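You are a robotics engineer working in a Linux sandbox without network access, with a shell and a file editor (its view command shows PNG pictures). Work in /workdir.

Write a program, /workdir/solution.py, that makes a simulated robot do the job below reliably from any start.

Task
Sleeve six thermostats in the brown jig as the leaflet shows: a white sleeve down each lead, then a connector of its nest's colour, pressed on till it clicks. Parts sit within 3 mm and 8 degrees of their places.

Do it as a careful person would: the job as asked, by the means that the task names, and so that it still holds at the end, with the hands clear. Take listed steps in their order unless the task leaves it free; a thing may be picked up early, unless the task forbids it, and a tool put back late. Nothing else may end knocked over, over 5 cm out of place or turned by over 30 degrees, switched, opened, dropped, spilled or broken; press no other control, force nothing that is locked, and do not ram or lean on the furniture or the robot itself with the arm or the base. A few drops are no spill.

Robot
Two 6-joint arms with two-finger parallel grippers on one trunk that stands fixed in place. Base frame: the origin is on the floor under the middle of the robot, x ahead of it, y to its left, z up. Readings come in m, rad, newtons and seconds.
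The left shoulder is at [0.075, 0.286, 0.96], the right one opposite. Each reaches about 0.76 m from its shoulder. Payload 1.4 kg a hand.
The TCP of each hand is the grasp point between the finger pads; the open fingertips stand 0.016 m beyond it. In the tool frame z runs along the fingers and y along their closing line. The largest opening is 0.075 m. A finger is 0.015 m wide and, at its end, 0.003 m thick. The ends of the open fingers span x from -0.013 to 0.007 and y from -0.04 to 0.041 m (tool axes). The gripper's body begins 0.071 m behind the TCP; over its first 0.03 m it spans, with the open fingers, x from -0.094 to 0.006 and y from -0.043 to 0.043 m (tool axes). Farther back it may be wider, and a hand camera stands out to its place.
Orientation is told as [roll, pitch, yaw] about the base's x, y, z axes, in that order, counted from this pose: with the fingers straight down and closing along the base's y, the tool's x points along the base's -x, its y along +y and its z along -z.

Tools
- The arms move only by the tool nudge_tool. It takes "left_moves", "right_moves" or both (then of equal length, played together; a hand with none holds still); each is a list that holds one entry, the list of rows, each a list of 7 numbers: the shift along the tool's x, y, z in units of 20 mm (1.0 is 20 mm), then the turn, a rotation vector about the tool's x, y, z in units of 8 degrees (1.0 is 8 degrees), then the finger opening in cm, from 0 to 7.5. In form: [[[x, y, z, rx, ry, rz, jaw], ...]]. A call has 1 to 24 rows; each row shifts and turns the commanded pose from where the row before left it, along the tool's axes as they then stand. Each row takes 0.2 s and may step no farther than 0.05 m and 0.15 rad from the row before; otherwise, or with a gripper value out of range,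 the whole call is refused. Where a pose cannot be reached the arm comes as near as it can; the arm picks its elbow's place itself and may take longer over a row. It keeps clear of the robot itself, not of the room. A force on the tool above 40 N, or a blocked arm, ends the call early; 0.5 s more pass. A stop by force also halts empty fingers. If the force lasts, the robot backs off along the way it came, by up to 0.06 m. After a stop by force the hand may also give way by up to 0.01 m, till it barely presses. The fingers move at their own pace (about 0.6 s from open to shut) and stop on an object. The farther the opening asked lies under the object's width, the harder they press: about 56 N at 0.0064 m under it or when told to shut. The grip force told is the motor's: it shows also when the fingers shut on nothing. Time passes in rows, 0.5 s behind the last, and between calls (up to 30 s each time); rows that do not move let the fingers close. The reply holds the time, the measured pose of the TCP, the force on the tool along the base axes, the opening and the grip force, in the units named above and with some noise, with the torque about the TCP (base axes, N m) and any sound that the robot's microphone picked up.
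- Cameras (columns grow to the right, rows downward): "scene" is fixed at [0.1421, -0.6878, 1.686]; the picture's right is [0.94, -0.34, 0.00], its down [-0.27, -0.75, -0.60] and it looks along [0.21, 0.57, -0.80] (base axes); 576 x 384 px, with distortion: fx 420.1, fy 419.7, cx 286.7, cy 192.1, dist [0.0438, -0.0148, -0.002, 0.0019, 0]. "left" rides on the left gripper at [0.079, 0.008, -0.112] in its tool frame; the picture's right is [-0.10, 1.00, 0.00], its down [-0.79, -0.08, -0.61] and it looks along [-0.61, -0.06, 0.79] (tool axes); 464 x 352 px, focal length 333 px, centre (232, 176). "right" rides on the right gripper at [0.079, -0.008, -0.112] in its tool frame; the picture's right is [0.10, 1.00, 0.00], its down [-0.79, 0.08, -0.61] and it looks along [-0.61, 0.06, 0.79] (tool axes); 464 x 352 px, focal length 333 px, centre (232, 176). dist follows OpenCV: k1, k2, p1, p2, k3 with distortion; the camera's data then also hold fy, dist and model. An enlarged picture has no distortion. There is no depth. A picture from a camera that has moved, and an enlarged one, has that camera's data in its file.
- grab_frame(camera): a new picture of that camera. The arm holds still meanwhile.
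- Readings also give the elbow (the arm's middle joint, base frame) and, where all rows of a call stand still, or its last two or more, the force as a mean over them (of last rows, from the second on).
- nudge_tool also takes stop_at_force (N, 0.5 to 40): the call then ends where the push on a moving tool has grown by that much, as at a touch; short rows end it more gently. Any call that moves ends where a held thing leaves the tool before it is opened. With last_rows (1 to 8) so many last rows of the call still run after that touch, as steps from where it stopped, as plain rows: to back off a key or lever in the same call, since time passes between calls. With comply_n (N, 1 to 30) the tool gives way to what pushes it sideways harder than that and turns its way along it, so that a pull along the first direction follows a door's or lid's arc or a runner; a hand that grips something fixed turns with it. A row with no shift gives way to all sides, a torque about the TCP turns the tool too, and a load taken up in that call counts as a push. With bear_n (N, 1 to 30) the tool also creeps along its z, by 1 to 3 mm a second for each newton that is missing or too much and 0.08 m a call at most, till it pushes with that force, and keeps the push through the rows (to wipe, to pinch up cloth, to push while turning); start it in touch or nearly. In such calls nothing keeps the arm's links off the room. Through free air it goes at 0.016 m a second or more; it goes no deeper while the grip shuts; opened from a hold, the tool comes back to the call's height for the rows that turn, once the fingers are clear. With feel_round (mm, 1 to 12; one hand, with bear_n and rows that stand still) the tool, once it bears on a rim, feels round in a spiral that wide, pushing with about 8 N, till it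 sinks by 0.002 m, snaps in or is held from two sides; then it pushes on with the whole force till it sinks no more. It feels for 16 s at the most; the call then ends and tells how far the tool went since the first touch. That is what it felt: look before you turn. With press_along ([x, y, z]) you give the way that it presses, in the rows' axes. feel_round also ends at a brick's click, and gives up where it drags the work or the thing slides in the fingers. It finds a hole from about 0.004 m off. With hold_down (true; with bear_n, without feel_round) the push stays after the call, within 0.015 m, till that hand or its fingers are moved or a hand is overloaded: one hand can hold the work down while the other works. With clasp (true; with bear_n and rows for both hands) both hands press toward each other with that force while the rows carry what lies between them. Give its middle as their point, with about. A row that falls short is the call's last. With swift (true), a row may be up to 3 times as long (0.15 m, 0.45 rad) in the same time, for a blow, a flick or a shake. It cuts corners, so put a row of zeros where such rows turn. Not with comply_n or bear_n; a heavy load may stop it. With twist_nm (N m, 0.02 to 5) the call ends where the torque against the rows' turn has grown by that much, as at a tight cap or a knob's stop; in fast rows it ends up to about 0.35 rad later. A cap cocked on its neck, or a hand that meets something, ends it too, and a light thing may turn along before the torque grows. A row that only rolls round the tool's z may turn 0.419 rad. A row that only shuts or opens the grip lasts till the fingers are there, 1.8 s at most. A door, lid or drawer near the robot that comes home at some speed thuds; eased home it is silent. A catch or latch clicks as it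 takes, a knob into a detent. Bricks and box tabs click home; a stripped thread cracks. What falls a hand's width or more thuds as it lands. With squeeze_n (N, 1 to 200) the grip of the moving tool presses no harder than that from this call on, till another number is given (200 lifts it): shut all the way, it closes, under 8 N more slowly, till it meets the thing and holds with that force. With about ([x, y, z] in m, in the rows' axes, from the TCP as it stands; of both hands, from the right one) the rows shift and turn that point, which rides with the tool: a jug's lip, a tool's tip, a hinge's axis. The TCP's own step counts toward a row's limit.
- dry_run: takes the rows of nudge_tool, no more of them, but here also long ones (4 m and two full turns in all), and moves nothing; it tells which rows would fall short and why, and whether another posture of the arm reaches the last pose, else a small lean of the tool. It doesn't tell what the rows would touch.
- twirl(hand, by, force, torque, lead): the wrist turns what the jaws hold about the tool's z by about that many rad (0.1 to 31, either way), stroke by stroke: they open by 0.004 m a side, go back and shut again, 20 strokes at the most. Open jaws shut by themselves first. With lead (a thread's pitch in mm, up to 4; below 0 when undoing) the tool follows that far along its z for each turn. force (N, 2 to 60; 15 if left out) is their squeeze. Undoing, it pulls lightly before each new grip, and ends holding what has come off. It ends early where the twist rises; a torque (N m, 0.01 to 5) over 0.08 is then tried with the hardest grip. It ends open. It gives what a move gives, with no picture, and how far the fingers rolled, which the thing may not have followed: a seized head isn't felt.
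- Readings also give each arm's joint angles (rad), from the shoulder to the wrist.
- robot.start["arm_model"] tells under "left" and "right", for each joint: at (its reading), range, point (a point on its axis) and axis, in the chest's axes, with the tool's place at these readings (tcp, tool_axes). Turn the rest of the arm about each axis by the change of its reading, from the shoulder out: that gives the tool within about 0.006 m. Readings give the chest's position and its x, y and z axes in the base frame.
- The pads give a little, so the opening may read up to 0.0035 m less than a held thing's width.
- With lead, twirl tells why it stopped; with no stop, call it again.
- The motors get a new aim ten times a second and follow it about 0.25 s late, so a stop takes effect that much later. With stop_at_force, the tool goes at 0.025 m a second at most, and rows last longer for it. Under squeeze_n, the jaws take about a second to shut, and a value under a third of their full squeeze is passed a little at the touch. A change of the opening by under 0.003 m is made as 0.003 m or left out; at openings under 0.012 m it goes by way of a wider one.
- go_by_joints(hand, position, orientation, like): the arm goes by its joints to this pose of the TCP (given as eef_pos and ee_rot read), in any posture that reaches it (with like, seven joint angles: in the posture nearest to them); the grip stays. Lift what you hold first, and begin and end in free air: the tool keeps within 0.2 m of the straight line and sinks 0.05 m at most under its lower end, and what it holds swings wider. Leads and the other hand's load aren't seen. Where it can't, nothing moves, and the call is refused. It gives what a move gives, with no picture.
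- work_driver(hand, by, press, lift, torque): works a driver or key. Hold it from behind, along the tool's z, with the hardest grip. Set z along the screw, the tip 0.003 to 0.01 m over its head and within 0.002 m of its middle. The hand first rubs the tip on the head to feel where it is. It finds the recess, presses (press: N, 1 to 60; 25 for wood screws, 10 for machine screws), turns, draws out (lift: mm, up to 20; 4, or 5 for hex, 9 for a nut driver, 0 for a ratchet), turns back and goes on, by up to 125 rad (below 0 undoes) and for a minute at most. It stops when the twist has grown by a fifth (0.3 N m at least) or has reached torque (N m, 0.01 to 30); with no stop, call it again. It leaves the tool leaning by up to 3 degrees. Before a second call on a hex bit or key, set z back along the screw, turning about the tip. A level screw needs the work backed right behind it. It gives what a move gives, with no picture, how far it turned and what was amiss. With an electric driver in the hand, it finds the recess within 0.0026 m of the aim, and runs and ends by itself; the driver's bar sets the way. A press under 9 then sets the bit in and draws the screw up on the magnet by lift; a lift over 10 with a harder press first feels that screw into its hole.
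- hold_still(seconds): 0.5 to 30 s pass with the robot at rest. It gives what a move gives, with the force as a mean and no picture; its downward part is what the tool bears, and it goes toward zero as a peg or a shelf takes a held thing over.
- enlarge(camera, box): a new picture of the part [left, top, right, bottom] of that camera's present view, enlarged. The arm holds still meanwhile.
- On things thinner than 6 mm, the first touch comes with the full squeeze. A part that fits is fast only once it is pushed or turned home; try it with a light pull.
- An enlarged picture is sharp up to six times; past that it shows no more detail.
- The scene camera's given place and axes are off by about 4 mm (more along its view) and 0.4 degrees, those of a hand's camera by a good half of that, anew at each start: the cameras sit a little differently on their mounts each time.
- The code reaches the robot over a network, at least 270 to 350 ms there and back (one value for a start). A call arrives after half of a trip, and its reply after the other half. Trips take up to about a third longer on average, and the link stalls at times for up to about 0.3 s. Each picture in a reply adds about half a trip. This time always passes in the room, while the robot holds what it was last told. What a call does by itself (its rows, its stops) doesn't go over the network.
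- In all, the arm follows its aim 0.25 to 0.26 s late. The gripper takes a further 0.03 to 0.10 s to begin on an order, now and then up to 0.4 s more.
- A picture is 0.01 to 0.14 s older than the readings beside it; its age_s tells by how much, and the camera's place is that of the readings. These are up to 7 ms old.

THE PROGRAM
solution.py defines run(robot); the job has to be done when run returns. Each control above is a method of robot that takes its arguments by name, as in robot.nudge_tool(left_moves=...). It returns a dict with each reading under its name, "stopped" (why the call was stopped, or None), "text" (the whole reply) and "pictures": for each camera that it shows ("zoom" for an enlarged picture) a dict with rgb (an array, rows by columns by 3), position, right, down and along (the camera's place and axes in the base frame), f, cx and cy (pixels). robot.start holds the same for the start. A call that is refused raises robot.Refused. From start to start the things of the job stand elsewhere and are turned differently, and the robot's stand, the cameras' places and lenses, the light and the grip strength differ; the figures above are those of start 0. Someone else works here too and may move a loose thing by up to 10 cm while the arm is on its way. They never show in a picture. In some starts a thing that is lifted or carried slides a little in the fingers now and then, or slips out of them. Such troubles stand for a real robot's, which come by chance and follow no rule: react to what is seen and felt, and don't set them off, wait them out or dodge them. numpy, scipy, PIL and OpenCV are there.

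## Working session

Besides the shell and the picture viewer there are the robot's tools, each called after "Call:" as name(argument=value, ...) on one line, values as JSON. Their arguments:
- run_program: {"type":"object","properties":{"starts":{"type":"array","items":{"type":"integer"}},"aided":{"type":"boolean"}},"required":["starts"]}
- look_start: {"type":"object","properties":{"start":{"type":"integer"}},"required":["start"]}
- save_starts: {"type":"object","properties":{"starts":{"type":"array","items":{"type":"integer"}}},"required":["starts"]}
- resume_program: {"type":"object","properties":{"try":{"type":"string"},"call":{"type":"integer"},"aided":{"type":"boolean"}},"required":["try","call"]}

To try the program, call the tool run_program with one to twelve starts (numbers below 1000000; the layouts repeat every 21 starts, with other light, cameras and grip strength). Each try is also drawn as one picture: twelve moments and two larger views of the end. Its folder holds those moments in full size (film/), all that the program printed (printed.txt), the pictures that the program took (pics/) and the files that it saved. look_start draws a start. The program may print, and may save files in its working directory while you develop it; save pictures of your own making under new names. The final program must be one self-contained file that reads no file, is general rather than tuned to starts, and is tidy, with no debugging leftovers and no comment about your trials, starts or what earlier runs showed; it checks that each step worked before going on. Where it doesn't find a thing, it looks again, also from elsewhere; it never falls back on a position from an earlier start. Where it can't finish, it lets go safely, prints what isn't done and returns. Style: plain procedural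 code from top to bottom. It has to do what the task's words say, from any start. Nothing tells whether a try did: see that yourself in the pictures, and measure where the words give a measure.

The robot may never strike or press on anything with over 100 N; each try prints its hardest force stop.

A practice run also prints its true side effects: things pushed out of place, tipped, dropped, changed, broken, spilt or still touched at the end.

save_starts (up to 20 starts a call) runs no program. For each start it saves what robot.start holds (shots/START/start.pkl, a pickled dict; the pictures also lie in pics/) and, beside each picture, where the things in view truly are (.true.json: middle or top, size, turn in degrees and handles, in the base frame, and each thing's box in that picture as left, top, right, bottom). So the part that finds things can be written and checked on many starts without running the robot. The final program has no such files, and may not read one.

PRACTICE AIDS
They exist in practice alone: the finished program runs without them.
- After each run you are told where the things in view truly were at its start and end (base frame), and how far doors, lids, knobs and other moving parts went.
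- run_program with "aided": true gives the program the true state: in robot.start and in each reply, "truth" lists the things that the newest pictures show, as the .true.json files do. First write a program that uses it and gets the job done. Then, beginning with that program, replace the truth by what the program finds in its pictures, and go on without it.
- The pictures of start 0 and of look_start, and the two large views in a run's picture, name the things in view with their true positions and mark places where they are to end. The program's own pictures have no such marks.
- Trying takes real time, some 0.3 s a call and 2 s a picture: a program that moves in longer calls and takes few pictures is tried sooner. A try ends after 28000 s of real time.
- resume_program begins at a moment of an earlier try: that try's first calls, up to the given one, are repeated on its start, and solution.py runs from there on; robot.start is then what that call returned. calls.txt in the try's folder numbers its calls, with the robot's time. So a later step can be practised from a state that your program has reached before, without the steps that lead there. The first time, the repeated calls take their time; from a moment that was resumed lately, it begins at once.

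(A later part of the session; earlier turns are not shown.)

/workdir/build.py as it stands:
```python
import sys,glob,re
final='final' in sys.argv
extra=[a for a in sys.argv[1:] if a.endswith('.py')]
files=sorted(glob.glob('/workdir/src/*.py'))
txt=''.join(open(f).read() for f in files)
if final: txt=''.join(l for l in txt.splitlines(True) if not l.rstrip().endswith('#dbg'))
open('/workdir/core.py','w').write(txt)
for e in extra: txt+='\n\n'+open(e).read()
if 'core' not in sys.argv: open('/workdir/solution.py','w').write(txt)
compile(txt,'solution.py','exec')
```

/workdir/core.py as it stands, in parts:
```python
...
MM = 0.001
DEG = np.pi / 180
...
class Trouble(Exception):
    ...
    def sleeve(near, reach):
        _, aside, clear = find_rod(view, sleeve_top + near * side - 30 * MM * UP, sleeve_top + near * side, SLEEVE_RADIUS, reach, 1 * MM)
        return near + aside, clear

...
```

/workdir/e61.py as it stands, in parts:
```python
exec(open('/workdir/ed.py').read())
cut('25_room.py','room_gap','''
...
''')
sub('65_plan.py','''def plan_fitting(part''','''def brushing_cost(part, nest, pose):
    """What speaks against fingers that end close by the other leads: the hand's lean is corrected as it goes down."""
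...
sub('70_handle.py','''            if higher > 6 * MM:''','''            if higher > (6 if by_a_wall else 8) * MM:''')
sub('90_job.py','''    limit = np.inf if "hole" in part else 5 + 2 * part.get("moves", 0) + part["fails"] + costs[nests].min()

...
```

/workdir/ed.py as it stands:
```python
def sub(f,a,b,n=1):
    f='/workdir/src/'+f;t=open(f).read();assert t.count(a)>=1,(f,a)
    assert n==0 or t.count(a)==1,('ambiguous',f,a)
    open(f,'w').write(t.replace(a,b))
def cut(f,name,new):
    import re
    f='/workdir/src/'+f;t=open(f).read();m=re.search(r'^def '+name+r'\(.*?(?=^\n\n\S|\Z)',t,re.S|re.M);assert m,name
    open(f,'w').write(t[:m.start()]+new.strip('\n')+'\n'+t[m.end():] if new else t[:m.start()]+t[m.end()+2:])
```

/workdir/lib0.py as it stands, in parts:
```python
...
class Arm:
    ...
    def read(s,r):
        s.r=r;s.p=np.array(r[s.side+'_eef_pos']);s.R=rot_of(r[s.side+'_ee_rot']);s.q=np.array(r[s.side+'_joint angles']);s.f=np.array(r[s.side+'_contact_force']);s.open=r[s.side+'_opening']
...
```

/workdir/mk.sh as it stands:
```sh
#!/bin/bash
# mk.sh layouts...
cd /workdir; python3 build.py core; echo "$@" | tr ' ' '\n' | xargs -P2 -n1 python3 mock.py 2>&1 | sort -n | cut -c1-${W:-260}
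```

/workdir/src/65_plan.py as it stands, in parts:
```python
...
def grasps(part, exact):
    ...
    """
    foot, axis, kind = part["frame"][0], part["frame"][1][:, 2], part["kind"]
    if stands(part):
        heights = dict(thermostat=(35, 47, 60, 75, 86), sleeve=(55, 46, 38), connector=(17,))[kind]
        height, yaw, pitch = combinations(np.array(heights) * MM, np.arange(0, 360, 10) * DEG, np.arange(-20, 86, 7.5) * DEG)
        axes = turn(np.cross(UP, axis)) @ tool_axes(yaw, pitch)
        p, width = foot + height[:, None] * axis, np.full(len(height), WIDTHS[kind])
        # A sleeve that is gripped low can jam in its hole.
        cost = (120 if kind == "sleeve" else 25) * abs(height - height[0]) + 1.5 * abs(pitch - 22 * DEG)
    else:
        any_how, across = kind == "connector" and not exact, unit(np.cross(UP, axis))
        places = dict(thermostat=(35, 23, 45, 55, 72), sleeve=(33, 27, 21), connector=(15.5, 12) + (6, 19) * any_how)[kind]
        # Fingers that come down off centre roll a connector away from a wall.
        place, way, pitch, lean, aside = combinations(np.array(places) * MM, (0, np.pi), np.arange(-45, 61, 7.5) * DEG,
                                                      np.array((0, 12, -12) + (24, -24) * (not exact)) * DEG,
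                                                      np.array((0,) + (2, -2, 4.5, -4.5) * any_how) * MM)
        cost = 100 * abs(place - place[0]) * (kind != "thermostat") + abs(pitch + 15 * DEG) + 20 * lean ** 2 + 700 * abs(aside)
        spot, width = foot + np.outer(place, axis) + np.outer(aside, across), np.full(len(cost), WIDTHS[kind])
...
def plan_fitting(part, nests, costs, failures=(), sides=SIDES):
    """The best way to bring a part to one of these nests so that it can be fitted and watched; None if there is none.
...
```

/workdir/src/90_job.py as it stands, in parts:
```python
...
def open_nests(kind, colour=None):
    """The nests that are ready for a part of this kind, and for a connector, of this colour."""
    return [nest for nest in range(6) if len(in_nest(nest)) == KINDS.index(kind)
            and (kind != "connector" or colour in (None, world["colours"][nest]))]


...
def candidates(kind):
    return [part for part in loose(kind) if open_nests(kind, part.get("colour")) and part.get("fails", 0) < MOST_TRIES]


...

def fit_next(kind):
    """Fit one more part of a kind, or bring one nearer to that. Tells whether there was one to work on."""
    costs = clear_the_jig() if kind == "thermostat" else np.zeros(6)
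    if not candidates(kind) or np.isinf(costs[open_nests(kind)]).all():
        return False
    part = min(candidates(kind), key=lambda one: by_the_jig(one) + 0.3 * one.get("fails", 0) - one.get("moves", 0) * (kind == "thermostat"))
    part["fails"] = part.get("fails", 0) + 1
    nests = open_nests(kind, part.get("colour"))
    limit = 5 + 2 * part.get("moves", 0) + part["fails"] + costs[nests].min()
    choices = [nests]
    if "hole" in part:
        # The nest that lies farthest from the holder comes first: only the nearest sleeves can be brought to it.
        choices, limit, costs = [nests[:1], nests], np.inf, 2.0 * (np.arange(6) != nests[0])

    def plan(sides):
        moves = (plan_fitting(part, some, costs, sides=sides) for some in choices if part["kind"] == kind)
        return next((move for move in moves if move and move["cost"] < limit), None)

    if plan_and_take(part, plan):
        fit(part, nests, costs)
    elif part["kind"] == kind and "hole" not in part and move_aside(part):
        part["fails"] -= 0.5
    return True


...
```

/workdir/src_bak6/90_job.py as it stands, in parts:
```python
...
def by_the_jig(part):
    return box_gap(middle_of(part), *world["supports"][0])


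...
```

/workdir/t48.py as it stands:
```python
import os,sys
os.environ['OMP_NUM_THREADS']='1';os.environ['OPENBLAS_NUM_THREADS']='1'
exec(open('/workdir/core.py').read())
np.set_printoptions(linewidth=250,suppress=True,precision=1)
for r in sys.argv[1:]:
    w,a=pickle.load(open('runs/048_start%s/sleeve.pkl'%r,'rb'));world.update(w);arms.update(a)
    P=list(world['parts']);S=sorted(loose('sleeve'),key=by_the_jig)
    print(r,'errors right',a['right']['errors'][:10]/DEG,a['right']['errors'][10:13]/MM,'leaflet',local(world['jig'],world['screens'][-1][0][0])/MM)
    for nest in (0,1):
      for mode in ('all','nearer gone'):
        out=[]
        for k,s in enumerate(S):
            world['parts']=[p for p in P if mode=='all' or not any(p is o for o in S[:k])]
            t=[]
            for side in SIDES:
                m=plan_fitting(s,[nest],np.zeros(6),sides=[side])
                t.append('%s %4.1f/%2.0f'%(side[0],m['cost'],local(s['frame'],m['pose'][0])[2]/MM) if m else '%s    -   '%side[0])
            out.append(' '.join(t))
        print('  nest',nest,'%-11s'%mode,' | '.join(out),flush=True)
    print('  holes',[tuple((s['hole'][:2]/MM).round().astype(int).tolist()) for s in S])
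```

```bash
cd /workdir && cat src/70_handle.py src/75_fit.py | cut -c1-260
```

```text
# ---------------------------------------------------------------- handling

RODS = dict(thermostat=[((0, 0, 9), (0, 0, 93), 2.5), ((-11, 4.5, 4.5), (11, 4.5, 4.5), 4.5), ((-11, -4.5, 4.5), (11, -4.5, 4.5), 4.5)],
            sleeve=[((0, 0, 2), (0, 0, 64), 2.5)],
            connector=[((0, 0, 3.5), (0, 0, 16), 4.5), ((0, 0, 16), (0, 0, 24), 2.2)])


def rods_of(part):
    return [(*placed(part["frame"], np.array([a, b]) * MM), radius * MM) for a, b, radius in RODS[part["kind"]]]


def grip_of(tool, part):
    """A part's frame as the tool has it. A round part is taken to have its x on the side to which the fingers point."""
    inverse = np.swapaxes(tool[1], -1, -2)
    axes = inverse @ part["frame"][1]
    if part["kind"] != "thermostat":
        y = unit(np.cross(axes[..., 2], (1e-3, 0, 1)))
        axes = np.stack([np.cross(y, axes[..., 2]), y, axes[..., 2]], -1)
    return dot((part["frame"][0] - tool[0])[..., None, :], inverse), axes


def tool_for(frame, grip):
    axes = frame[1] @ np.swapaxes(grip[1], -1, -2)
    return frame[0] - dot(axes, grip[0][..., None, :]), axes


def carried(tool, grip):
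    return placed(tool, grip[0]), tool[1] @ grip[1]


def note_grip(arm, part, grip):
    part["held"], part["grip"] = arm["side"], grip
    arm["load"] = np.array([(*point, radius) for a, b, radius in rods_of(dict(part, frame=grip))
                            for point in np.linspace(a, b, int(norm(b - a) / (4 * MM)) + 2)])


def settle(arm, p, axes, within=0.5 * MM, about=None, tries=6):
    """Bring the hand exactly to a nearby pose, against the friction of the joints."""
    about = p if about is None else about
    for _ in range(tries):
        here = tool_pose(arm)
        spin = turn_of(axes @ here[1].T)
        point = placed(here, local((p, axes), about))
        if norm(about - point) < within and norm(spin) < 0.7 * DEG:
            return True
        gain = 0.9 if norm(about - point) > 3 * MM else 0.6
        if step(arm, gain * (about - point), gain * spin * (norm(spin) > 0.5 * DEG), point, rest=1)["stopped"]:
            raise Trouble("the %s hand met something" % arm["side"])
        if norm(arm["aim"][0] - arm["reading"][0]) > 15 * MM:
            log("  settle held up", (arm["aim"][0] - arm["reading"][0]) / MM, arm["force"]) #dbg
            ease_off(arm)
            break
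    return False


def lower(arm, point, goal, drop, pace=1.5 * MM):
    """Lower the hand by drop, keeping a point of it over the goal. Tells whether it came to bear on something.

    A soft posture shows that by lagging behind its command, a stiff one by the force.
    """
    first, lag, forces = placed(tool_pose(arm), point)[2], np.inf, [max(arm["force"][2], 2)]
    for _ in range(int(drop / pace) + 8):
        here = placed(tool_pose(arm), point)
        if first - here[2] > drop - 0.4 * MM:
            return False
        down = min(pace, max(drop - first + here[2], 1 * MM))
        if step(arm, 0.5 * flat(goal - here) - down * UP, rest=1)["stopped"]:
            return True
        behind = arm["reading"][0][2] - arm["aim"][0][2]
        log("   lower", (placed(tool_pose(arm), point) - goal) / MM, behind / MM, arm["force"]) #dbg
        if behind > max(lag, 0.5 * MM) + 3 * MM or arm["force"][2] > max(np.median(forces), 2) + 7:
            return True
        lag = min(lag, behind)
        forces.append(arm["force"][2])
    return True


def ease_off(arm):
    """Take most of the push out of a hand that bears on something."""
    step(arm, arm["reading"][0] - arm["aim"][0], rest=1)


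def wiggle(arm, about, radius, twist):
    """Stir the commanded pose round in a spiral that opens and closes again."""
    p, axes = arm["aim"]
    lever = tool_pose(arm)[0] - about
    poses = []
    for i in range(1, 23):
        size = min(i / 8, 1, (22 - i) / 6)
        spin = yawed(size * twist * np.sin(i * 0.6))
        poses.append((p + size * radius * yawed(i * 0.95)[:, 0] + spin @ lever - lever, spin @ axes))
    return play(arm, poses, 1)


def in_own_view(arm, point):
    return in_picture(camera_of(arm), project(camera_of(arm), point), 25)


def line_up(arm, part, grip, above):
    """Look at a part from just before the grasp and bring the fingers exactly round it."""
    kind, along = part["kind"], 0 if stands(part) else 2
    for _ in range(3):
        before, quality = part["frame"], 0
        if shows_colour(part) and in_own_view(arm, middle_of(part)):
            view = look_closely(arm, middle_of(part), 0.075)
            frame, quality, margin = fit_either_way([unhidden(view, part)], part, across_sight(view, part), 5 * MM)
            if frame[1][:, along] @ before[1][:, along] < 0 and (margin < 0.03 or quality < 0.8) or frame[1][2, 2] < -0.7:
                frame = reversed_frame(dict(part, frame=frame))
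            if kind == "thermostat" and frame[0][2] < before[0][2]:
                # The fingers must not come down on the case, so it is taken to be nearer rather than lower.
                sight = middle_of(part) - view["pose"][0]
                frame = (frame[0] + sight * (before[0][2] - frame[0][2]) / sight[2], frame[1])
        if quality < 0.55 and kind != "connector":
            spot, axis = placed(before, local(before, tool_for(before, grip)[0])[2] * UP), before[1][:, 2]
            view = look_closely(arm, spot, 0.07)
            radius = SLEEVE_RADIUS if kind == "sleeve" else LEAD_RADIUS
            toward_camera = axis if not stands(part) and grip[1][0, 2] > 0 else -axis
            _, aside, quality = find_rod(view, spot + 20 * MM * toward_camera, spot, radius, 7 * MM, 2 * MM)
            frame = (before[0] + aside * across_view(view, spot, -toward_camera), before[1])
        log("  line up", world.get("shots"), (frame[0] - before[0]) / MM if quality else "", quality) #dbg
        if quality < 0.5 and kind == "connector" and out_of_sight(camera_of(arm)["pose"][0], part).any():
            frame = before
        elif quality < 0.5:
            raise Trouble("the %s is not between the fingers" % kind)
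        part["frame"] = frame
        if frame[1][:, along] @ before[1][:, along] < np.cos(20 * DEG):
            raise Trouble("the %s lies otherwise than was thought" % kind)
        p, axes = tool_for(frame, grip)
        off = norm(flat(p - tool_pose(arm)[0]))
        settle(arm, p + above * UP, axes, (0.5 if "hole" in part else 0.8) * MM, tries=5 if "hole" in part else 3)
        if off < 3.5 * MM:
            return


def grasp(part, move):
    """Close a hand on a part as planned."""
    arm, grip, (p, axes) = move["arm"], move["grip"], move["pose"]
    part.update(frame=carried((p, axes), grip), tried=part.get("tried", []) + [axes], examined=None)
    arm["jaw"] = move["opening"]
    to_floor = p[2] - floor_under(p + 13 * MM * axes[:, 2]) - tip_depth(axes, move["opening"])
    by_a_wall = clearance(arm, p + 14 * MM * UP, axes, move["opening"], world["parts"])[0][0] < 5 * MM
    arrival, hover = (0, 0) if stands(part) else (30 * MM, 24 * MM) if by_a_wall else (14 * MM, 5 * MM)
    log("  hover", hover / MM) #dbg
    travel(arm, p + arrival * UP, axes)
    line_up(arm, part, grip, hover)
    if not stands(part):
        p, axes = tool_for(part["frame"], grip)
        if lower(arm, np.zeros(3), p, tool_pose(arm)[0][2] - p[2] + (5 * MM if to_floor < 2 * MM else 0)):
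            # What the fingertips have touched tells how far along the line of sight the part truly is.
            sight = unit(middle_of(part) - camera_of(arm)["pose"][0])
            higher = tool_pose(arm)[0][2] + 0.5 * MM - p[2] + to_floor
            shift = flat(sight) * higher * sight[2] / (0.25 + sight[2] ** 2) + higher * UP
            log("  touch", shift / MM) #dbg
            ease_off(arm)
            if higher > (6 if by_a_wall else 8) * MM:
                raise Trouble("the fingers came down on something over the %s" % part["kind"])
            part["frame"] = (part["frame"][0] + shift, part["frame"][1])
            settle(arm, p + shift + 0.3 * MM * UP, axes, 1 * MM, tries=2)
    set_jaw(arm, 0)
    log("shut", part["kind"], arm["opening"] / MM) #dbg
    if not move["width"] - PAD_GIVE < arm["opening"] < move["width"] + 1.5 * MM:
        set_jaw(arm, move["opening"])
        raise Trouble("the fingers did not close on the %s" % part["kind"])
    tool = tool_pose(arm)
    between = placed(part["frame"], local(part["frame"], tool[0])[2] * UP if move["width"] < CONNECTOR_LENGTH else 13 * MM * UP)
    part["frame"] = (part["frame"][0] - local(tool, between)[1] * tool[1][:, 1], part["frame"][1])
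    arm["width"], part["origin"] = move["width"], part["frame"]
    note_grip(arm, part, grip_of(tool, part))


def lift(arm, part):
    """Lift a grasped part a little, and see that it has come along and how it sits in the fingers."""
    step(arm, 0.025 * UP, pace=0.004, rest=1)
    lifted = dict(part, frame=carried(tool_pose(arm), part["grip"]))
    if shows_colour(part) and in_own_view(arm, middle_of(lifted)):
        view = unhidden(look_closely(arm, middle_of(lifted), 0.09), part)
        frame, quality = fit_part([view], lifted, across_sight(view, lifted))
        log("  held", view["n"], (frame[0] - lifted["frame"][0]) / MM, quality) #dbg
        if quality > (0.6 if norm(frame[0] - lifted["frame"][0]) < 3 * MM else 0.7):
            part["frame"] = frame
            note_grip(arm, part, grip_of(tool_pose(arm), part))
        elif part["kind"] == "thermostat" and fit_part([view], part, across_sight(view, part), 5 * MM)[1] > 0.65:
            step(arm, -0.022 * UP, pace=0.004, rest=1)
            let_go(arm, part, part["frame"])
            raise Trouble("the thermostat did not come along")


def let_go(arm, part, frame):
    """Open the fingers as wide as the things round them allow, and rise."""
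    part.update(held=None, frame=frame, examined=None, detail=0, stuck=0)
    part.pop("hole", None)
    arm["load"] = None
    p, axes = tool_pose(arm)
    rising = (p + np.outer((3, 15, 35, 60), MM * UP), np.array([axes] * 4))
    set_jaw(arm, max(arm["width"] + np.array([8, 14, 22, 32]) * MM,
                     key=lambda opening: np.minimum(clearance(arm, *rising, opening)[0], 0.012).min() - 0.02 * opening))
    up = way_up(arm, tool_pose(arm), CRUISE)
    if up and way_is_free(arm, up, True):
        follow(arm, up[1:], 10 * MM)


def set_down(arm, part, frame):
    """Put a held part on the bench in this frame."""
    p, axes = tool_for(frame, part["grip"])
    travel(arm, p + 12 * MM * UP, axes)
    settle(arm, p + 6 * MM * UP, axes, 1.2 * MM, tries=3)
    if lower(arm, part["grip"][0], frame[0], 15 * MM, 2 * MM):
        ease_off(arm)
    let_go(arm, part, frame)


# ---------------------------------------------------------------- fitting the parts

# How far the joints give under a torque (rad per N m): at their motors, which the readings show, and beyond them.
MOTOR_GIVE = 1 / np.array([350, 350, 350, 13, 13, 13])
HIDDEN_GIVE = np.array([1.2, 1.2, 1.2, 5, 5, 5]) * 1e-3


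def in_nest(nest, *kinds):
    return [part for part in world["parts"] if part.get("nest") == nest and (part["kind"] in kinds or not kinds)]


def post_watcher(part, nest, unlike):
    """Bring the free hand's camera to where it sees the work at a nest from the side, or else make way for the scene camera.

    Returns the watch: the arm whose camera it is (None for the scene camera) and its line of sight. None if no camera can see.
    """
    arm = arms[part["held"]]
    watcher, spot = other_arm(arm), work_spots(part["kind"], nest)[0]
    watcher["jaw"] = WATCHING_JAW
    for number, (_, pose) in zip(range(65), watch_poses(arm, part, nest, tool_pose(arm), unlike)):
        if np.sqrt(number) % 1 == 0 and find_way(watcher, pose):
            travel(watcher, *pose)
            return dict(arm=watcher, sight=unit(spot - camera_of(watcher)["pose"][0]))
    park(watcher)
    if (np.isfinite(watching_cost(world["scene"][0], arm, part, nest, tool_pose(arm))[0])
            and not blocked(world["scene"][0], spot, balls_of(watcher, tool_pose(watcher), WATCHING_JAW)).any()):
        return dict(arm=None, sight=unit(spot - world["scene"][0]))
    return None


def measure_thermostat(arm, watch, part):
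    """Find where the held thermostat is over the jig. Its lead can only tilt between the pads."""
    tool = tool_pose(arm)
    foot, axes = carried(tool, part["grip"])
    closing = tool[1][:, 1]
    part["frame"] = (foot, turn(np.cross(axes[:, 2], unit(axes[:, 2] - (axes[:, 2] @ closing) * closing))) @ axes)
    views = [look_closely(who, middle_of(part), 0.125) for who in [arm] + ([watch["arm"]] if watch else [])]
    views = [unhidden(view, part) for view in views if not view["arm"] or locate_camera(view, 1 * DEG)]
    tool = tool_pose(arm)
    part["frame"] = (placed(tool, part["grip"][0]), part["frame"][1])
    ways = freedom(5 * MM * np.eye(3), [0.03 * closing, 0.2 * UP])
    frame, quality = fit_part(views, part, ways, 5 * MM) if len(views) > 1 else (None, 0)
    if quality < 0.7 and views:
        frame, quality = max((fit_part([view], part, across_sight(view, part), 5 * MM) for view in views), key=lambda fit: fit[1])
    log("  thermostat", [view["n"] for view in views], frame and (frame[0] - part["frame"][0]) / MM, frame and turn_of(frame[1] @ part["frame"][1].T) / DEG, quality) #dbg
    if quality < 0.55:
        raise Trouble("the thermostat in the hand could not be made out")
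    part["frame"] = frame
    note_grip(arm, part, grip_of(tool, part))


def seat(arm, watch, part, nest):
    """Put the held thermostat into its nest."""
    foot, axes = nest_frame(nest)
    for _ in range(4):
        before = carried(tool_pose(arm), part["grip"])
        measure_thermostat(arm, watch, part)
        over = foot + 8 * MM * UP
        settle(arm, *tool_for((over, axes), part["grip"]), about=over, tries=4)
        if norm(flat(part["frame"][0] - before[0])) < 1.2 * MM and norm(flat(part["frame"][0] - foot)) < 4 * MM:
            break
    for radius in (2 * MM, 3 * MM, 0):
        lower(arm, part["grip"][0], foot, 14 * MM)
        if not radius or placed(tool_pose(arm), part["grip"][0])[2] < foot[2] + 1.5 * MM:
            break
        wiggle(arm, foot, radius, 2.5 * DEG)
        ease_off(arm)
    ease_off(arm)
    measure_thermostat(arm, watch, part)
    off, spin = part["frame"][0] - foot, turn_of(part["frame"][1] @ axes.T)
    log("seated?", off / MM, spin / DEG) #dbg
    if norm(flat(off)) > 2.5 * MM or off[2] > 3 * MM or norm(spin) > 6 * DEG:
        raise Trouble("the thermostat did not go into its nest")


def find_sleeved_lead(view, sleeve_top, top):
    """How far a lead that comes out of a sleeve lies aside, and how clearly it shows. Either may be lost in its background."""
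    side = across_view(view, top)

    def lead(near, reach):
        _, aside, clear = find_rod(view, sleeve_top + near * side + 1 * MM * UP, top + near * side, LEAD_RADIUS, reach, 0.5 * MM)
        return near + aside, clear

    def sleeve(near, reach):
        _, aside, clear = find_rod(view, sleeve_top + near * side - 30 * MM * UP, sleeve_top + near * side, SLEEVE_RADIUS, reach, 1 * MM)
< truncated lines 299-320 >
...0] - tip)[2])) * (kind == "connector"):
        ends.append((tip - 0.8 * MM * UP, LEAD_RADIUS))
    for end, radius in ends:
        _, below, plain = find_end(shifted(view, shift), (end, turn([np.pi, 0, 0])), radius, 8 * MM, (0.9 * MM, 6 * MM))
        log("      end", radius / MM, below / MM, plain) #dbg
        if plain > 0.45:
            return shift + below * UP
    return shift


def shifted(view, shift):
    return dict(view, pose=(view["pose"][0] + shift, view["pose"][1]))


def measure_over(arm, watch, part, tip, reach):
    """Find by two cameras where the held sleeve or connector is, as measured from a lead. Returns by how much it was off."""
    frame, kind = carried(tool_pose(arm), part["grip"]), part["kind"]
    axis = frame[1][:, 2]
    radius, length = (SLEEVE_RADIUS, 22 * MM) if kind == "sleeve" else (CONNECTOR_RADIUS, 7 * MM)
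    views = [look_closely(who, (tip + frame[0]) / 2 - 5 * MM * UP, 0.1) for who in (arm, watch["arm"])]
    if "shift" not in watch:
        watch["shift"] = lead_correction(views[1], kind, tip, frame[0])
    ways, misses, leans = [], [], []
    for view in (shifted(views[0], lead_correction(views[0], kind, tip, frame[0])), shifted(views[1], watch["shift"])):
        side = across_view(view, tip)
        beside, above, quality = find_end(view, frame, radius, min(length, 8 * MM), (reach, (2 if kind == "sleeve" else 1.3) * reach))
        foot, lean = frame[0] + beside * side + above * axis, 0
        if kind == "sleeve" or view["arm"] is not arm:
            low, high, clear = find_rod(view, foot + 0.5 * MM * axis, foot + length * axis, radius, 2 * MM, 0.25 * length)
            if clear > 0.5:
                beside, lean = beside + low, (high - low) / length
        log("  over", view["n"], "part", beside / MM, above / MM, lean / DEG, quality) #dbg
        if quality < (0.55 + 0.15 * ramp(abs(lean), 4 * DEG, 10 * DEG) if kind == "sleeve" else 0.5):
            raise Trouble("the end of the %s does not show" % kind)
        upward = np.cross(unit(tip - view["pose"][0]), side)
        ways += [side, 0.1 * upward]
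        misses += [beside, 0.1 * above * (upward @ axis)]
        leans += [lean if kind == "sleeve" else np.clip(lean * ramp(abs(lean), 0.5 * DEG, 4 * DEG), -6 * DEG, 6 * DEG), 0]
    shift = np.linalg.lstsq(ways, misses, rcond=None)[0]
    spin = np.cross(axis, np.linalg.lstsq(ways, leans, rcond=None)[0])
    part["frame"] = (frame[0] + shift, turn(spin) @ frame[1])
    note_grip(arm, part, grip_of(tool_pose(arm), part))
    log("  foot", (part["frame"][0] - tip) / MM, part["frame"][1][:2, 2] / DEG) #dbg
    return norm(flat(shift))


def upright_over(arm, part, foot):
    """The tool pose near the present one in which the held part stands upright at foot."""
    frame = carried(tool_pose(arm), part["grip"])
    return tool_for((foot, turn(np.cross(frame[1][:, 2], UP)) @ frame[1]), part["grip"])


def start_on_lead(arm, watch, part, tip, depth):
    """Bring the held part's lower end over a lead's tip and down onto it."""
    if watch is None:
        raise Trouble("no second camera can see the lead")
    over = tip + 4 * MM * UP
    for number in range(5):
        surprise = measure_over(arm, watch, part, tip, (4 if number else 9) * MM)
        settle(arm, *upright_over(arm, part, over), 0.6 * MM, about=over, tries=4)
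        if number and surprise < 1.3 * MM:
            break
    else:
        raise Trouble("the cameras do not agree on where the %s is" % part["kind"])
    lower(arm, part["grip"][0], tip, placed(tool_pose(arm), part["grip"][0])[2] - tip[2] + depth)


def set_on_lead(arm, watch, part, tip):
    """Put the held connector's mouth over a lead. Once on, it would draw the thermostat out of its nest if it were lifted
    again, so a picture that is at odds with the hand's own way does not count."""
    start_on_lead(arm, watch, part, tip, 6 * MM)
    grip = part["grip"]
    try:
        believable = measure_over(arm, watch, part, tip, 5 * MM) < 2.5 * MM
    except Trouble:
        believable = False
    if not believable:
        note_grip(arm, part, grip)
        part["frame"] = carried(tool_pose(arm), grip)
    log("on lead?", (part["frame"][0] - tip) / MM, believable) #dbg
    if part["frame"][0][2] > tip[2] - 1 * MM:
        raise Trouble("the connector did not go onto the lead")


def thread(arm, watch, part, nest):
    """Slide the held sleeve down a lead, as far as the hand can go."""
    tip = lead_tip(nest)
    start_on_lead(arm, watch, part, tip, 9 * MM)
    measure_over(arm, watch, part, tip, 5 * MM)
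    off = part["frame"][0] - tip
    log("on lead?", off / MM) #dbg
    if norm(flat(off)) > 2.5 * MM or off[2] > -3.5 * MM:
        raise Trouble("the sleeve did not go onto the lead")
    p, axes = tool_pose(arm)
    drops = np.linspace(0, part["frame"][0][2] - fitted_frame("sleeve", nest)[0][2] - 4 * MM, 15)
    path = (p - drops[:, None] * UP, np.array([axes] * len(drops)))
    near, far = clearance(dict(arm, load=None), *path, 0.016, [part] + in_nest(nest))
    free = np.cumprod((near > 2 * MM) & (far > 3 * MM) & (joint_room(arm, *path) > 0.03)).sum()
    lower(arm, part["grip"][0], tip, max(drops[free - 1] if free else 0, 12 * MM), 7 * MM)


def give_under_push(arm, tool, point, give):
    """Shift of a point of the hand, and the hand's turn, by which the joints give when it pushes down with one newton."""
    basis = error_basis(arm, *tool)[:, :6]
    basis[:3] += np.cross(basis[3:].T, point - tool[0]).T
    return basis @ (give * -basis[2])


def pressing_cost(arm, tool, nest):
    """What speaks against pressing a connector home in this pose: the command has to lead the soft arm by far, and it can
    pass neither into the robot's body nor beyond a joint's stop."""
    give = give_under_push(arm, tool, lead_tip(nest), MOTOR_GIVE + HIDDEN_GIVE)
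    aims = [moved_frame(tool, push * give, lead_tip(nest)) for push in (14, 20, 26)]
    middles, radii = arm_balls(arm, *stacked([reading_for(arm, *aim) for aim in aims]))
    gaps = np.min([box_gap(middles, *box) - radii for box in ROBOT_BODY], (0, 2))
    softness = norm(give_under_push(arm, tool, tool[0], MOTOR_GIVE)[:3])
    return ((gaps < 0) | (joint_room(arm, *stacked(aims)) < 0)) @ (3, 2, 1) + 4 * ramp(softness, 3.2 * MM, 4.8 * MM)


def take_push_off(arm, unloaded):
    """Bring the command back to the hand after a press; the hand must not rise beyond this pose and draw the work along."""
    for pose in straight(arm["aim"], reading_for(arm, *unloaded), 0.008, 0.04):
        play(arm, [pose], 1)
        if tool_pose(arm)[0][2] > unloaded[0][2] + 1.5 * MM and arm["force"][2] < 3:
            log("  unloaded early", norm(arm["aim"][0] - arm["reading"][0]) / MM) #dbg
            arm["aim"] = arm["reading"]
            return


def press(arm, watch, part, nest):
    """Press the held connector down its lead till it clicks, keeping it straight as the arm gives."""
    tip = lead_tip(nest)
    foot, push, sunk, resting, clicked, on_the_tip = part["frame"][0], 3.0, 0.0, 0, False, False
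    part["nest"] = nest
    hidden_before, strayed = give_under_push(arm, tool_pose(arm), foot, HIDDEN_GIVE) * push, np.zeros(3)
    while push < 36 and resting < 2 and norm(flat(foot - tip)) < 5 * MM and not (on_the_tip and push > 10):
        frame = carried(tool_pose(arm), part["grip"])
        more = 1 if norm(flat(foot - tip)) > 3 * MM else 4 if arm["force"][2] < 20 else 3
        hidden_now = give_under_push(arm, tool_pose(arm), frame[0], HIDDEN_GIVE) * push - hidden_before
        axis = turn(-hidden_now[3:]) @ frame[1][:, 2]
        ahead = give_under_push(arm, tool_pose(arm), frame[0], MOTOR_GIVE + HIDDEN_GIVE) * more
        if norm(arm["aim"][0] + ahead[:3] - arm["reading"][0]) > 0.088:
            break
        reply = step(arm, ahead[:3] + flat(tip - frame[0] + hidden_now[:3] - strayed) - sunk * UP,
                     ahead[3:] + 0.7 * np.cross(axis, UP), frame[0], pace=0.004, rest=2)
        clicked = clicked or "snap" in reply["text"] or "click" in reply["text"]
        if reply["stopped"]:
            break
        push += more
        hidden_now = give_under_push(arm, tool_pose(arm), foot, HIDDEN_GIVE) * push - hidden_before
        guess = placed(tool_pose(arm), part["grip"][0]) - hidden_now[:3]
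        guess, height, quality = flat(guess + strayed) + (foot[2] - 2 * MM) * UP, foot[2], 0
        if watch:
            view = shifted(look_closely(watch["arm"], tip - 5 * MM * UP, 0.1), watch["shift"])
            beside, above, quality = find_end(view, (guess, np.eye(3)), CONNECTOR_RADIUS, 6 * MM, (3.5 * MM, 6 * MM))
            if quality > 0.45:
                strayed += beside * across_view(view, tip)
                guess, height = guess + beside * across_view(view, tip), guess[2] + above
        sunk, foot = max(foot[2] - height, 0), flat(guess) + height * UP
        on_the_tip = not clicked and quality > 0.45 and foot[2] > tip[2] - 3.2 * MM and push < 12
        resting += clicked or foot[2] < tip[2] - CONNECTOR_DEPTH + 1 * MM
        log("  press", world.get("shots"), push, (foot - tip) / MM, strayed / MM, quality, arm["force"], norm(arm["aim"][0] - arm["reading"][0]) / MM) #dbg
        if clicked and foot[2] < tip[2] - CONNECTOR_DEPTH + 1.5 * MM or "out of reach" in reply["text"]:
            break
    depth = max(tip[2] - foot[2], CONNECTOR_DEPTH if clicked or not watch else 0)
    take_push_off(arm, upright_over(arm, part, tip - (depth + 1 * MM) * UP))
    settle(arm, *upright_over(arm, part, flat(tip) + placed(tool_pose(arm), part["grip"][0])[2] * UP), 1.2 * MM, tries=3)
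    if on_the_tip or not clicked and foot[2] < tip[2] - CONNECTOR_DEPTH - 4 * MM:
        del part["nest"]
        raise Trouble("the connector is on the lead's tip or beside it")
    part["clicked"] = clicked


def fit(part, nests, costs):
    """Fit a held part at one of these nests and let it go."""
    arm, kind, grip, failures = arms[part["held"]], part["kind"], part["grip"], []
    while len(failures) < (8 if kind == "sleeve" else 4):
        move = plan_fitting(part, nests, costs, failures)
        if move is None:
            break
        nest, watch = move["nest"], None
        log("FIT", kind, nest, move["cost"], pitch_of(move["over"][1]) / DEG) #dbg
        try:
            travel(arm, *move["over"])
            world["doubted"].add(nest)
            watch = post_watcher(part, nest, [failure["watch"]["sight"] for failure in failures if failure["watch"]])
            if kind == "thermostat":
                seat(arm, watch, part, nest)
            elif kind == "sleeve":
                thread(arm, watch, part, nest)
            else:
                set_on_lead(arm, watch, part, lead_tip(nest))
                press(arm, watch, part, nest)
        except Trouble as trouble:
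            log("TROUBLE in fit:", trouble) #dbg
            if "nest" in part or arm["load"] is None:
                raise
            failures.append(dict(move, watch=watch))
            step(arm, max(move["over"][0][2] - tool_pose(arm)[0][2], 0) * UP, pace=0.004, rest=1)
            note_grip(arm, part, grip)
        else:
            return leave_fitted(part, nest)
    raise Trouble("the %s could not be fitted" % kind)


def leave_fitted(part, nest):
    """Let go of a part that is in its nest or on its lead, and have it checked."""
    part.update(nest=nest, good=False)
    world["doubted"].add(nest)
    let_go(arms[part["held"]], part, fitted_frame(part["kind"], nest))


def press_again(part):
    """Take hold of a connector that is on its lead but not home, and press it anew."""
    part["fails"] += 1
    world["doubted"].add(part["nest"])
    move = choose_move(part, fitting_goals(part, [part["nest"]])[0], 0,
                       judge=lambda arm, pose, _: pressing_cost(arm, pose, part["nest"]))
    if move is None:
        raise Trouble("the connector cannot be reached on its lead")
    log("PRESS AGAIN", part["nest"], move["arm"]["side"]) #dbg
    go_and_look(move["arm"], middle_of(part), in_nest(part["nest"]), elevation=40 * DEG)
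    grasp(part, move)
    press(move["arm"], None, part, part["nest"])
    leave_fitted(part, part["nest"])


def as_it_should_be(view, part):
    """Whether a picture shows a fitted part in its place; None if it does not show it at all."""
    foot, axes = fitted_frame(part["kind"], part["nest"])
    if part["kind"] == "sleeve":
        sleeve, lead = (find_rod(view, foot + 8 * MM * UP, foot + 58 * MM * UP, radius, 3 * MM, 2 * MM)[2]
                        for radius in (SLEEVE_RADIUS, LEAD_RADIUS))
        log("  verify sleeve", view["n"], sleeve, lead) #dbg
        return sleeve > max(lead - 0.03, 0.5) or None
    ways = ON_LEVEL if part["kind"] == "thermostat" else freedom([5 * MM * across_view(view, foot), 8 * MM * UP])
    frame, quality = fit_part([unhidden(view, part)], dict(part, frame=(foot, axes)), ways, 6 * MM)
    log("  verify", part["kind"], view["n"], (frame[0] - foot) / MM, turn_of(frame[1] @ axes.T)[2] / DEG, quality, part.get("clicked")) #dbg
    if quality < 0.5:
        return None
    if part["kind"] == "thermostat":
        return norm(frame[0] - foot) < 2.8 * MM and norm(turn_of(frame[1] @ axes.T)) < 7 * DEG
    part["frame"] = (foot + (frame[0] - foot)[2] * UP, axes)
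    return norm(flat(frame[0] - foot)) < 4 * MM and frame[0][2] - foot[2] < (4 if part.get("clicked") else 2.2) * MM


def sits_askew(view, nest):
    """Whether the lead in a nest leans, as it does if its thermostat has one side up on the rim."""
    low, high, clear = find_rod(view, *(nest_frame(nest)[0] + np.outer((14, 64), MM * UP)), LEAD_RADIUS, 6 * MM, 8 * MM)
    log("  lean", view["n"], (high - low) / MM, clear) #dbg
    return clear > 0.65 and abs(high - low) > 1.8 * MM


def verify(nest):
    """Look at the part that was fitted last at a nest, from more sides if it does not look right, and note what is amiss."""
    part = max(in_nest(nest), key=lambda one: KINDS.index(one["kind"]))
    target, elevation = middle_of(part), (60 if part["kind"] == "thermostat" else 35) * DEG
    sights, verdicts = [], []
    while len(sights) < 3 and not any(verdicts):
        arm = best_eye(target, in_nest(nest), sights, elevation)
        go_and_look(arm, target, in_nest(nest), sights, elevation=elevation)
        view = look_closely(arm, target, 0.13)
        if part["kind"] == "thermostat":
            locate_camera(view, 1 * DEG)
            if sits_askew(view, nest):
                verdicts = [False]
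                break
        sights.append(unit(target - view["pose"][0]))
        verdicts.append(as_it_should_be(view, part))
    part["good"] = any(verdicts)
    log("VERIFIED" if part["good"] else "AMISS", part["kind"], nest, verdicts) #dbg
    if not part["good"] and part["kind"] == "thermostat":
        del part["nest"]
    elif all(verdict is None for verdict in verdicts):
        forget(part)
```

```bash
cd /workdir && python3 build.py core && (time python3 t48.py 4210 4203 > /tmp/a.txt & python3 t48.py 4212 4220 > /tmp/b.txt; wait); cat /tmp/a.txt /tmp/b.txt | cut -c1-200
```

```text
4210 errors right [-0.  -0.2 -0.2  1.2 -0.  -1.5  0.4  0.5  1.4  0.9] [ 7.   3.6 -0.1] leaflet [219.  -52.9 -14. ]
  nest 0 all         r    -    l  4.3/38 | r  4.0/46 l    -    | r    -    l  7.1/38 | r  4.0/46 l    -    | r    -    l    -    | r  4.0/46 l    -   
  nest 0 nearer gone r    -    l  4.3/38 | r  4.0/46 l    -    | r    -    l  5.6/38 | r  4.0/46 l    -    | r    -    l    -    | r  4.0/46 l    -   
  nest 1 all         r  3.0/46 l  4.7/46 | r  3.0/46 l    -    | r  3.0/46 l  8.5/38 | r  3.0/46 l    -    | r  3.0/46 l    -    | r  3.0/46 l    -   
  nest 1 nearer gone r  3.0/46 l  4.7/46 | r  3.0/46 l    -    | r  3.0/46 l  6.9/38 | r  3.0/46 l    -    | r  3.0/46 l    -    | r  3.0/46 l    -   
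  holes [(22, 42), (66, 42), (22, 0), (66, 0), (22, -42), (66, -42)]
4203 errors right [ 0.3  0.3 -0.8  0.6 -1.2 -1.9 -0.2  1.3  1.9 -0.4] [10.9 -9.3  1.2] leaflet [237.7  -1.4 -14. ]
  nest 0 all         r    -    l  3.1/46 | r  6.3/38 l  4.7/46 | r    -    l  4.1/46 | r    -    l    -    | r    -    l  6.1/38 | r    -    l    -   
  nest 0 nearer gone r    -    l  3.1/46 | r  6.2/38 l  4.7/38 | r    -    l  3.8/46 | r  6.5/38 l  5.8/38 | r    -    l  5.8/38 | r    -    l    -   
  nest 1 all         r    -    l  4.1/46 | r  4.7/46 l  6.0/46 | r    -    l  5.3/46 | r  4.7/46 l    -    | r    -    l  9.1/38 | r  4.7/46 l    -   
  nest 1 nearer gone r    -    l  4.1/46 | r  4.7/46 l  6.0/46 | r    -    l  5.1/46 | r  4.7/46 l  8.8/38 | r    -    l  8.8/38 | r  4.7/46 l    -   
  holes [(22, 42), (66, 42), (22, 0), (66, 0), (22, -42), (66, -42)]
4212 errors right [-0.1 -0.3  0.2 -2.9 -0.7  0.4  0.1  0.9  1.3  1.8] [-9.3 -3.5  3.9] leaflet [240.4 -15.9 -14. ]
  nest 0 all         r    -    l  4.0/46 | r  4.3/46 l  6.8/38 | r    -    l  5.7/38 | r  4.3/46 l    -    | r  4.3/46 l    -    | r  4.4/46 l    -   
  nest 0 nearer gone r    -    l  4.0/46 | r  4.3/46 l  6.4/38 | r    -    l  5.2/38 | r  4.3/46 l    -    | r  4.3/46 l    -    | r  4.4/46 l    -   
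  nest 1 all         r  3.9/46 l  5.0/46 | r  3.9/46 l  9.8/38 | r  3.9/46 l  8.7/38 | r  3.9/46 l    -    | r  3.9/46 l    -    | r  4.5/46 l    -   
  nest 1 nearer gone r  3.9/46 l  5.0/46 | r  3.9/46 l  9.4/38 | r  3.9/46 l  8.2/38 | r  3.9/46 l    -    | r  3.9/46 l    -    | r  4.5/46 l    -   
  holes [(22, 42), (66, 42), (22, 0), (66, 0), (22, -42), (66, -42)]
4220 errors right [ 1.  -0.5 -0.5  3.4 -3.4  1.4  0.5  1.   1.2  2.5] [12.5  9.2 -1.9] leaflet [208.3  11.7 -14. ]
  nest 0 all         r  6.5/46 l  4.3/38 | r  4.4/46 l    -    | r  6.5/46 l  7.1/38 | r  6.4/38 l    -    | r  6.5/46 l    -    | r  6.5/46 l    -   
  nest 0 nearer gone r  6.5/46 l  4.3/38 | r  4.4/46 l    -    | r  6.5/46 l  5.5/38 | r  6.4/38 l    -    | r  6.5/46 l    -    | r  6.5/46 l    -   
  nest 1 all         r  3.9/46 l  6.4/46 | r  3.9/46 l    -    | r  3.9/46 l 10.1/38 | r  3.9/46 l    -    | r  3.9/46 l    -    | r  3.9/46 l    -   
  nest 1 nearer gone r  3.9/46 l  6.4/46 | r  3.9/46 l    -    | r  3.9/46 l  8.5/38 | r  3.9/46 l    -    | r  3.9/46 l    -    | r  3.9/46 l    -   
  holes [(22, 42), (66, 42), (22, 0), (66, 0), (22, -42), (66, -42)]
real	1m36.255s
user	1m33.395s
sys	0m0.370s
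```

```bash
cd /workdir && cat > e62.py <<'EOF'
exec(open('/workdir/ed.py').read())
sub('90_job.py','''def fit_next(kind):''','''def next_part(kind):
    """The part to work on: the nearest that has given least trouble, or of the sleeves in the holder, the one that is best
    brought to the farthest nest."""
    def difficulty(sleeve):
        move = plan_fitting(sleeve, open_nests(kind)[:1], np.zeros(6))
        return (move["cost"] if move else 20) + 5 * by_the_jig(sleeve) + 3 * sleeve.get("fails", 0)

    parts = sorted(candidates(kind), key=lambda one: by_the_jig(one) + 0.3 * one.get("fails", 0)
                   - one.get("moves", 0) * (kind == "thermostat"))
    return min([part for part in parts[:4] if "hole" in part], key=difficulty) if "hole" in parts[0] else parts[0]


def fit_next(kind):''')
sub('90_job.py','''    part = min(candidates(kind), key=lambda one: by_the_jig(one) + 0.3 * one.get("fails", 0) - one.get("moves", 0) * (kind == "thermostat"))
''','''    part = next_part(kind)
''')
sub('90_job.py','''        # The nest that lies farthest from the holder comes first: only the nearest sleeves can be brought to it.
''','''        # The nest that lies farthest from the holder comes first: not every sleeve can be brought to it.
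''')
sub('65_plan.py','''        cost = (120 if kind == "sleeve" else 25) * abs(height - height[0]) + 1.5 * abs(pitch - 22 * DEG)
''','''        lowness = 120 * (height[0] - height) + (height < 40 * MM) if kind == "sleeve" else 25 * (height - height[0])
        cost = lowness + 1.5 * abs(pitch - 22 * DEG)
''')
EOF
python3 e62.py && sed -i 's/lowness/off_best/g' src/65_plan.py && grep -n "off_best" src/65_plan.py && cat mock.py | head -80
```

```text
190:        off_best = 120 * (height[0] - height) + (height < 40 * MM) if kind == "sleeve" else 25 * (height - height[0])
191:        cost = off_best + 1.5 * abs(pitch - 22 * DEG)
# mock.py layouts... : kinematic dry run of the whole job
import sys,os
os.environ['OMP_NUM_THREADS']='1';os.environ['OPENBLAS_NUM_THREADS']='1'
exec(open('/workdir/core.py').read())
np.set_printoptions(linewidth=250,suppress=True,precision=2)
LOG=[]
def log(*a):
    LOG.append(' '.join(['%6.1f'%world.get('clock',0)]+[str(np.round(x,2)) if isinstance(x,(float,np.ndarray)) else str(x) for x in a]))
def play(arm,poses,rest=0,**o):
    if poses:arm['aim']=arm['reading']=poses[-1]
    arm['opening']=arm['jaw'] if arm['jaw']>0 else arm['opening']
    world['clock']+=0.2*(len(poses)+rest)+0.9
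    if poses and joint_room(arm,*poses[-1])<-0.02:log('REACH',arm['side'],joint_room(arm,*poses[-1]))
    return dict(stopped=None,text='')
def look(arm,point=None,zoom=1.0):
    world['clock']+=0.6
    return dict(camera_of(arm),arm=arm,n=0,free=np.ones((352,464),np.float32))
def locate_camera(view,doubt=0):
    view['arm']['sightings']=[0]*min(len(view['arm']['sightings'])+1,5);return True
update_parts=note_dots=lambda view:None
parts_in=lambda view,colours=None:[dict(kind=p['kind'],colour=p['colour'],frame=p['frame']) for p in loose('thermostat','connector') if p['colour'] in colours]
unhidden=lambda view,part:view
fit_either_way=lambda views,part,ways,reach=0:(part['frame'],0.9,0.1)
fit_part=lambda views,part,ways,reach=0:(part['frame'],0.9)
find_rod=lambda *a:(0,0,0.9)
find_end=lambda *a:(0,0,0.9)
fit_level=lambda view,edges,x,*a:(x,0.9)
def examine(arm,part):
    go_and_look(arm,middle_of(part),[part]);part.update(examined=arm['side'],sights=[])
    if part['kind']=='connector' and near_a_step(middle_of(part)):go_and_look(arm,middle_of(part),[part],[unit(middle_of(part)-camera_of(arm)['pose'][0])])
def examine_rod(arm,part):
    go_and_look(arm,pale_ends(part).mean(0),[part]);part.update(examined=arm['side'])
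    if part['kind']=='sleeve' and not stands(part) and int(part.get('fails',0))%3==2:part['frame']=reversed_frame(part)
follow_streaks=lambda *a:None
def lower(arm,point,goal,drop,pace=0):
    z=placed(tool_pose(arm),point)[2]
    if goal[2]<TABLE+0.07:drop=min(drop,z-goal[2])
    step(arm,-drop*UP);world['clock']+=6
    return False
real_grasp=grasp
def grasp(part,move):
    real=globals()['set_jaw']
    def sj(arm,o,**k):
        arm['jaw']=o;arm['opening']=max(o,move['width'])
    globals()['set_jaw']=sj
    try:real_grasp(part,move)
    finally:globals()['set_jaw']=real
def press(arm,watcher,part,nest,*a):
    step(arm,-6*MM*UP);world['clock']+=25;part['clicked']=True
checkpoint=lambda name:log('CHECKPOINT',name)
print_=print
def print(*a,**k):LOG.append(' '.join(map(str,a)))
exec(open('/workdir/mock_extra.py').read())
def load_layout(s):
    w,a,st=pickle.loads(pickle.load(open('/workdir/layouts.pkl','rb'))[s%100])
    class R:start=st;Refused=KeyError
    world.clear();world.update(w,robot=R,clock=0,doubted=set(),forgotten=[]);world['boxes']=ROBOT_BODY+world['boxes'][1:];arms.clear();arms.update(a);[q.update(hemmed_in=0) for q in a.values()]
    rng=np.random.default_rng(s)
    world['colours']=list(rng.permutation(['red','blue','yellow']*2))
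    if len(loose('thermostat'))<6:world['parts'].append(dict(kind='thermostat',colour='yellow',frame=(placed(world['jig'],(-0.12,0.3,-0.014)),np.eye(3)),detail=1000))
    for c in COLOURS:
        while sum(p['colour']==c for p in loose('connector'))<2:
            q=placed(world['jig'],(rng.uniform(-0.15,0.13),rng.uniform(-0.35,0.1),TABLE-JIG_TOP+4.5*MM))
            if q[0]>0.24 and room_gap((q+6*MM*UP)[None])[0]>10*MM and min(box_gap(q,*b) for b in world['boxes'])>0.018 and min(norm(flat(middle_of(p)-q)) for p in world['parts'])>0.035:
                Rr=yawed(rng.uniform(0,6.3))@LYING;world['parts'].append(dict(kind='connector',colour=c,frame=(q-Rr@MIDDLES['connector'],Rr),detail=1000))
    for arm in arms.values():
        arm['aim']=arm['reading']=parked_pose(arm,0.9);arm['parked']=0.9;arm['sightings']=[0,0,0];arm['follow']=0;arm['limits'][4]=arm['limits'][4].clip(-80*DEG,80*DEG)
        for k,v in new_fields.items():arm.setdefault(k,v)
if __name__=='__main__':
  for s in map(int,sys.argv[1:]):
    if s%100==4:continue
    load_layout(s);LOG.clear();t0=time.process_time()
    try:do_job();stand_back();report()
    except Exception:LOG.append(traceback.format_exc());print_('EXC',traceback.format_exc().splitlines()[-3:])
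    open(f'/workdir/mocklog/{s}.txt','w').write('\n'.join(LOG)+'\n')
    pickle.dump(({k:v for k,v in world.items() if k!='robot'},arms),open(f'/workdir/mocklog/{s}.pkl','wb'))
    T='\n'.join(LOG);import re,collections
    c=collections.Counter(re.sub(r'^.*?TROUBLE:? ?','',l)[:60] for l in LOG if 'TROUBLE' in l)
    print_(s,'nests',''.join(str(len(in_nest(n))) for n in range(6)),'t %.0f cpu %.0f'%(world['clock'],time.process_time()-t0),'aside',T.count('ASIDE'),'reach',T.count('REACH'),'amiss',T.count('AMISS'),dict(c),flush=True)
```

```bash
cd /workdir && ./mk.sh 3 10 12 7 && for s in 3 10 12 7; do grep -E "TAKE sleeve|FIT sleeve" mocklog/$s.txt | cut -c1-110; echo; done
```

```text
3 nests 333333 t 1658 cpu 140 aside 4 reach 0 amiss 0 {}
7 nests 333333 t 1709 cpu 136 aside 6 reach 0 amiss 0 {}
10 nests 333333 t 1789 cpu 148 aside 6 reach 0 amiss 0 {}
12 nests 333333 t 1831 cpu 143 aside 7 reach 0 amiss 0 {}
 542.1 TAKE sleeve None left cost 3.08 pitch 40.0 grip [ 0.  0. 46.] 25.0
 556.8 FIT sleeve 0 0.46 40.0
 611.5 TAKE sleeve None right cost 4.51 pitch 47.5 grip [ 0.  0. 46.] 25.0
 622.3 FIT sleeve 1 1.51 47.5
 678.0 TAKE sleeve None right cost 3.95 pitch 40.0 grip [ 0.  0. 46.] 25.0
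 688.0 FIT sleeve 2 1.8 40.0
 747.3 TAKE sleeve None right cost 1.33 pitch 32.5 grip [ 0.  0. 55.] 25.0
 757.3 FIT sleeve 3 0.39 32.5
 815.6 TAKE sleeve None right cost 0.5 pitch 25.0 grip [ 0.  0. 55.] 25.0
 825.4 FIT sleeve 4 0.43 25.0
 883.1 TAKE sleeve None right cost 0.41 pitch 25.0 grip [ 0.  0. 55.] 25.0
 893.1 FIT sleeve 5 0.33 25.0

 753.8 TAKE sleeve None right cost 2.94 pitch 40.0 grip [ 0.  0. 46.] 25.0
 763.8 FIT sleeve 0 0.79 40.0
 823.4 TAKE sleeve None right cost 1.35 pitch 32.5 grip [ 0.  0. 55.] 25.0
 833.4 FIT sleeve 1 0.41 32.5
 891.5 TAKE sleeve None right cost 0.54 pitch 25.0 grip [ 0.  0. 55.] 25.0
 901.5 FIT sleeve 2 0.46 25.0
 958.8 TAKE sleeve None right cost 0.41 pitch 25.0 grip [ 0.  0. 55.] 25.0
 968.8 FIT sleeve 3 0.33 25.0
1021.2 TAKE sleeve None right cost 0.41 pitch 25.0 grip [ 0.  0. 55.] 25.0
1031.2 FIT sleeve 4 0.33 25.0
1079.8 TAKE sleeve None right cost 0.41 pitch 25.0 grip [ 0.  0. 55.] 25.0
1089.8 FIT sleeve 5 0.33 25.0

 716.1 TAKE sleeve None right cost 4.11 pitch 47.5 grip [ 0.  0. 46.] 25.0
 726.9 FIT sleeve 0 1.11 47.5
 787.5 TAKE sleeve None right cost 3.79 pitch 40.0 grip [ 0.  0. 46.] 25.0
 797.7 FIT sleeve 1 1.65 40.0
 854.5 TAKE sleeve None right cost 1.57 pitch 32.5 grip [ 0.  0. 55.] 25.0
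 865.1 FIT sleeve 2 0.63 32.5
 923.6 TAKE sleeve None right cost 0.76 pitch 25.0 grip [ 0.  0. 55.] 25.0
 933.6 FIT sleeve 3 0.68 25.0
 991.3 TAKE sleeve None right cost 0.41 pitch 25.0 grip [ 0.  0. 55.] 25.0
1001.1 FIT sleeve 4 0.33 25.0
1048.8 TAKE sleeve None right cost 0.41 pitch 25.0 grip [ 0.  0. 55.] 25.0
1058.8 FIT sleeve 5 0.33 25.0

 666.0 TAKE sleeve None right cost 0.47 pitch 25.0 grip [ 0.  0. 55.] 25.0
 674.9 FIT sleeve 0 0.39 25.0
 724.8 TAKE sleeve None right cost 0.41 pitch 25.0 grip [ 0.  0. 55.] 25.0
 733.5 FIT sleeve 1 0.33 25.0
 782.5 TAKE sleeve None right cost 0.41 pitch 25.0 grip [ 0.  0. 55.] 25.0
 792.8 FIT sleeve 2 0.33 25.0
 840.8 TAKE sleeve None right cost 0.41 pitch 25.0 grip [ 0.  0. 55.] 25.0
 851.1 FIT sleeve 3 0.33 25.0
 898.3 TAKE sleeve None right cost 0.41 pitch 25.0 grip [ 0.  0. 55.] 25.0
 909.0 FIT sleeve 4 0.33 25.0
 953.9 TAKE sleeve None right cost 0.84 pitch 25.0 grip [ 0.  0. 55.] 25.0
 964.2 FIT sleeve 5 0.77 25.0
```

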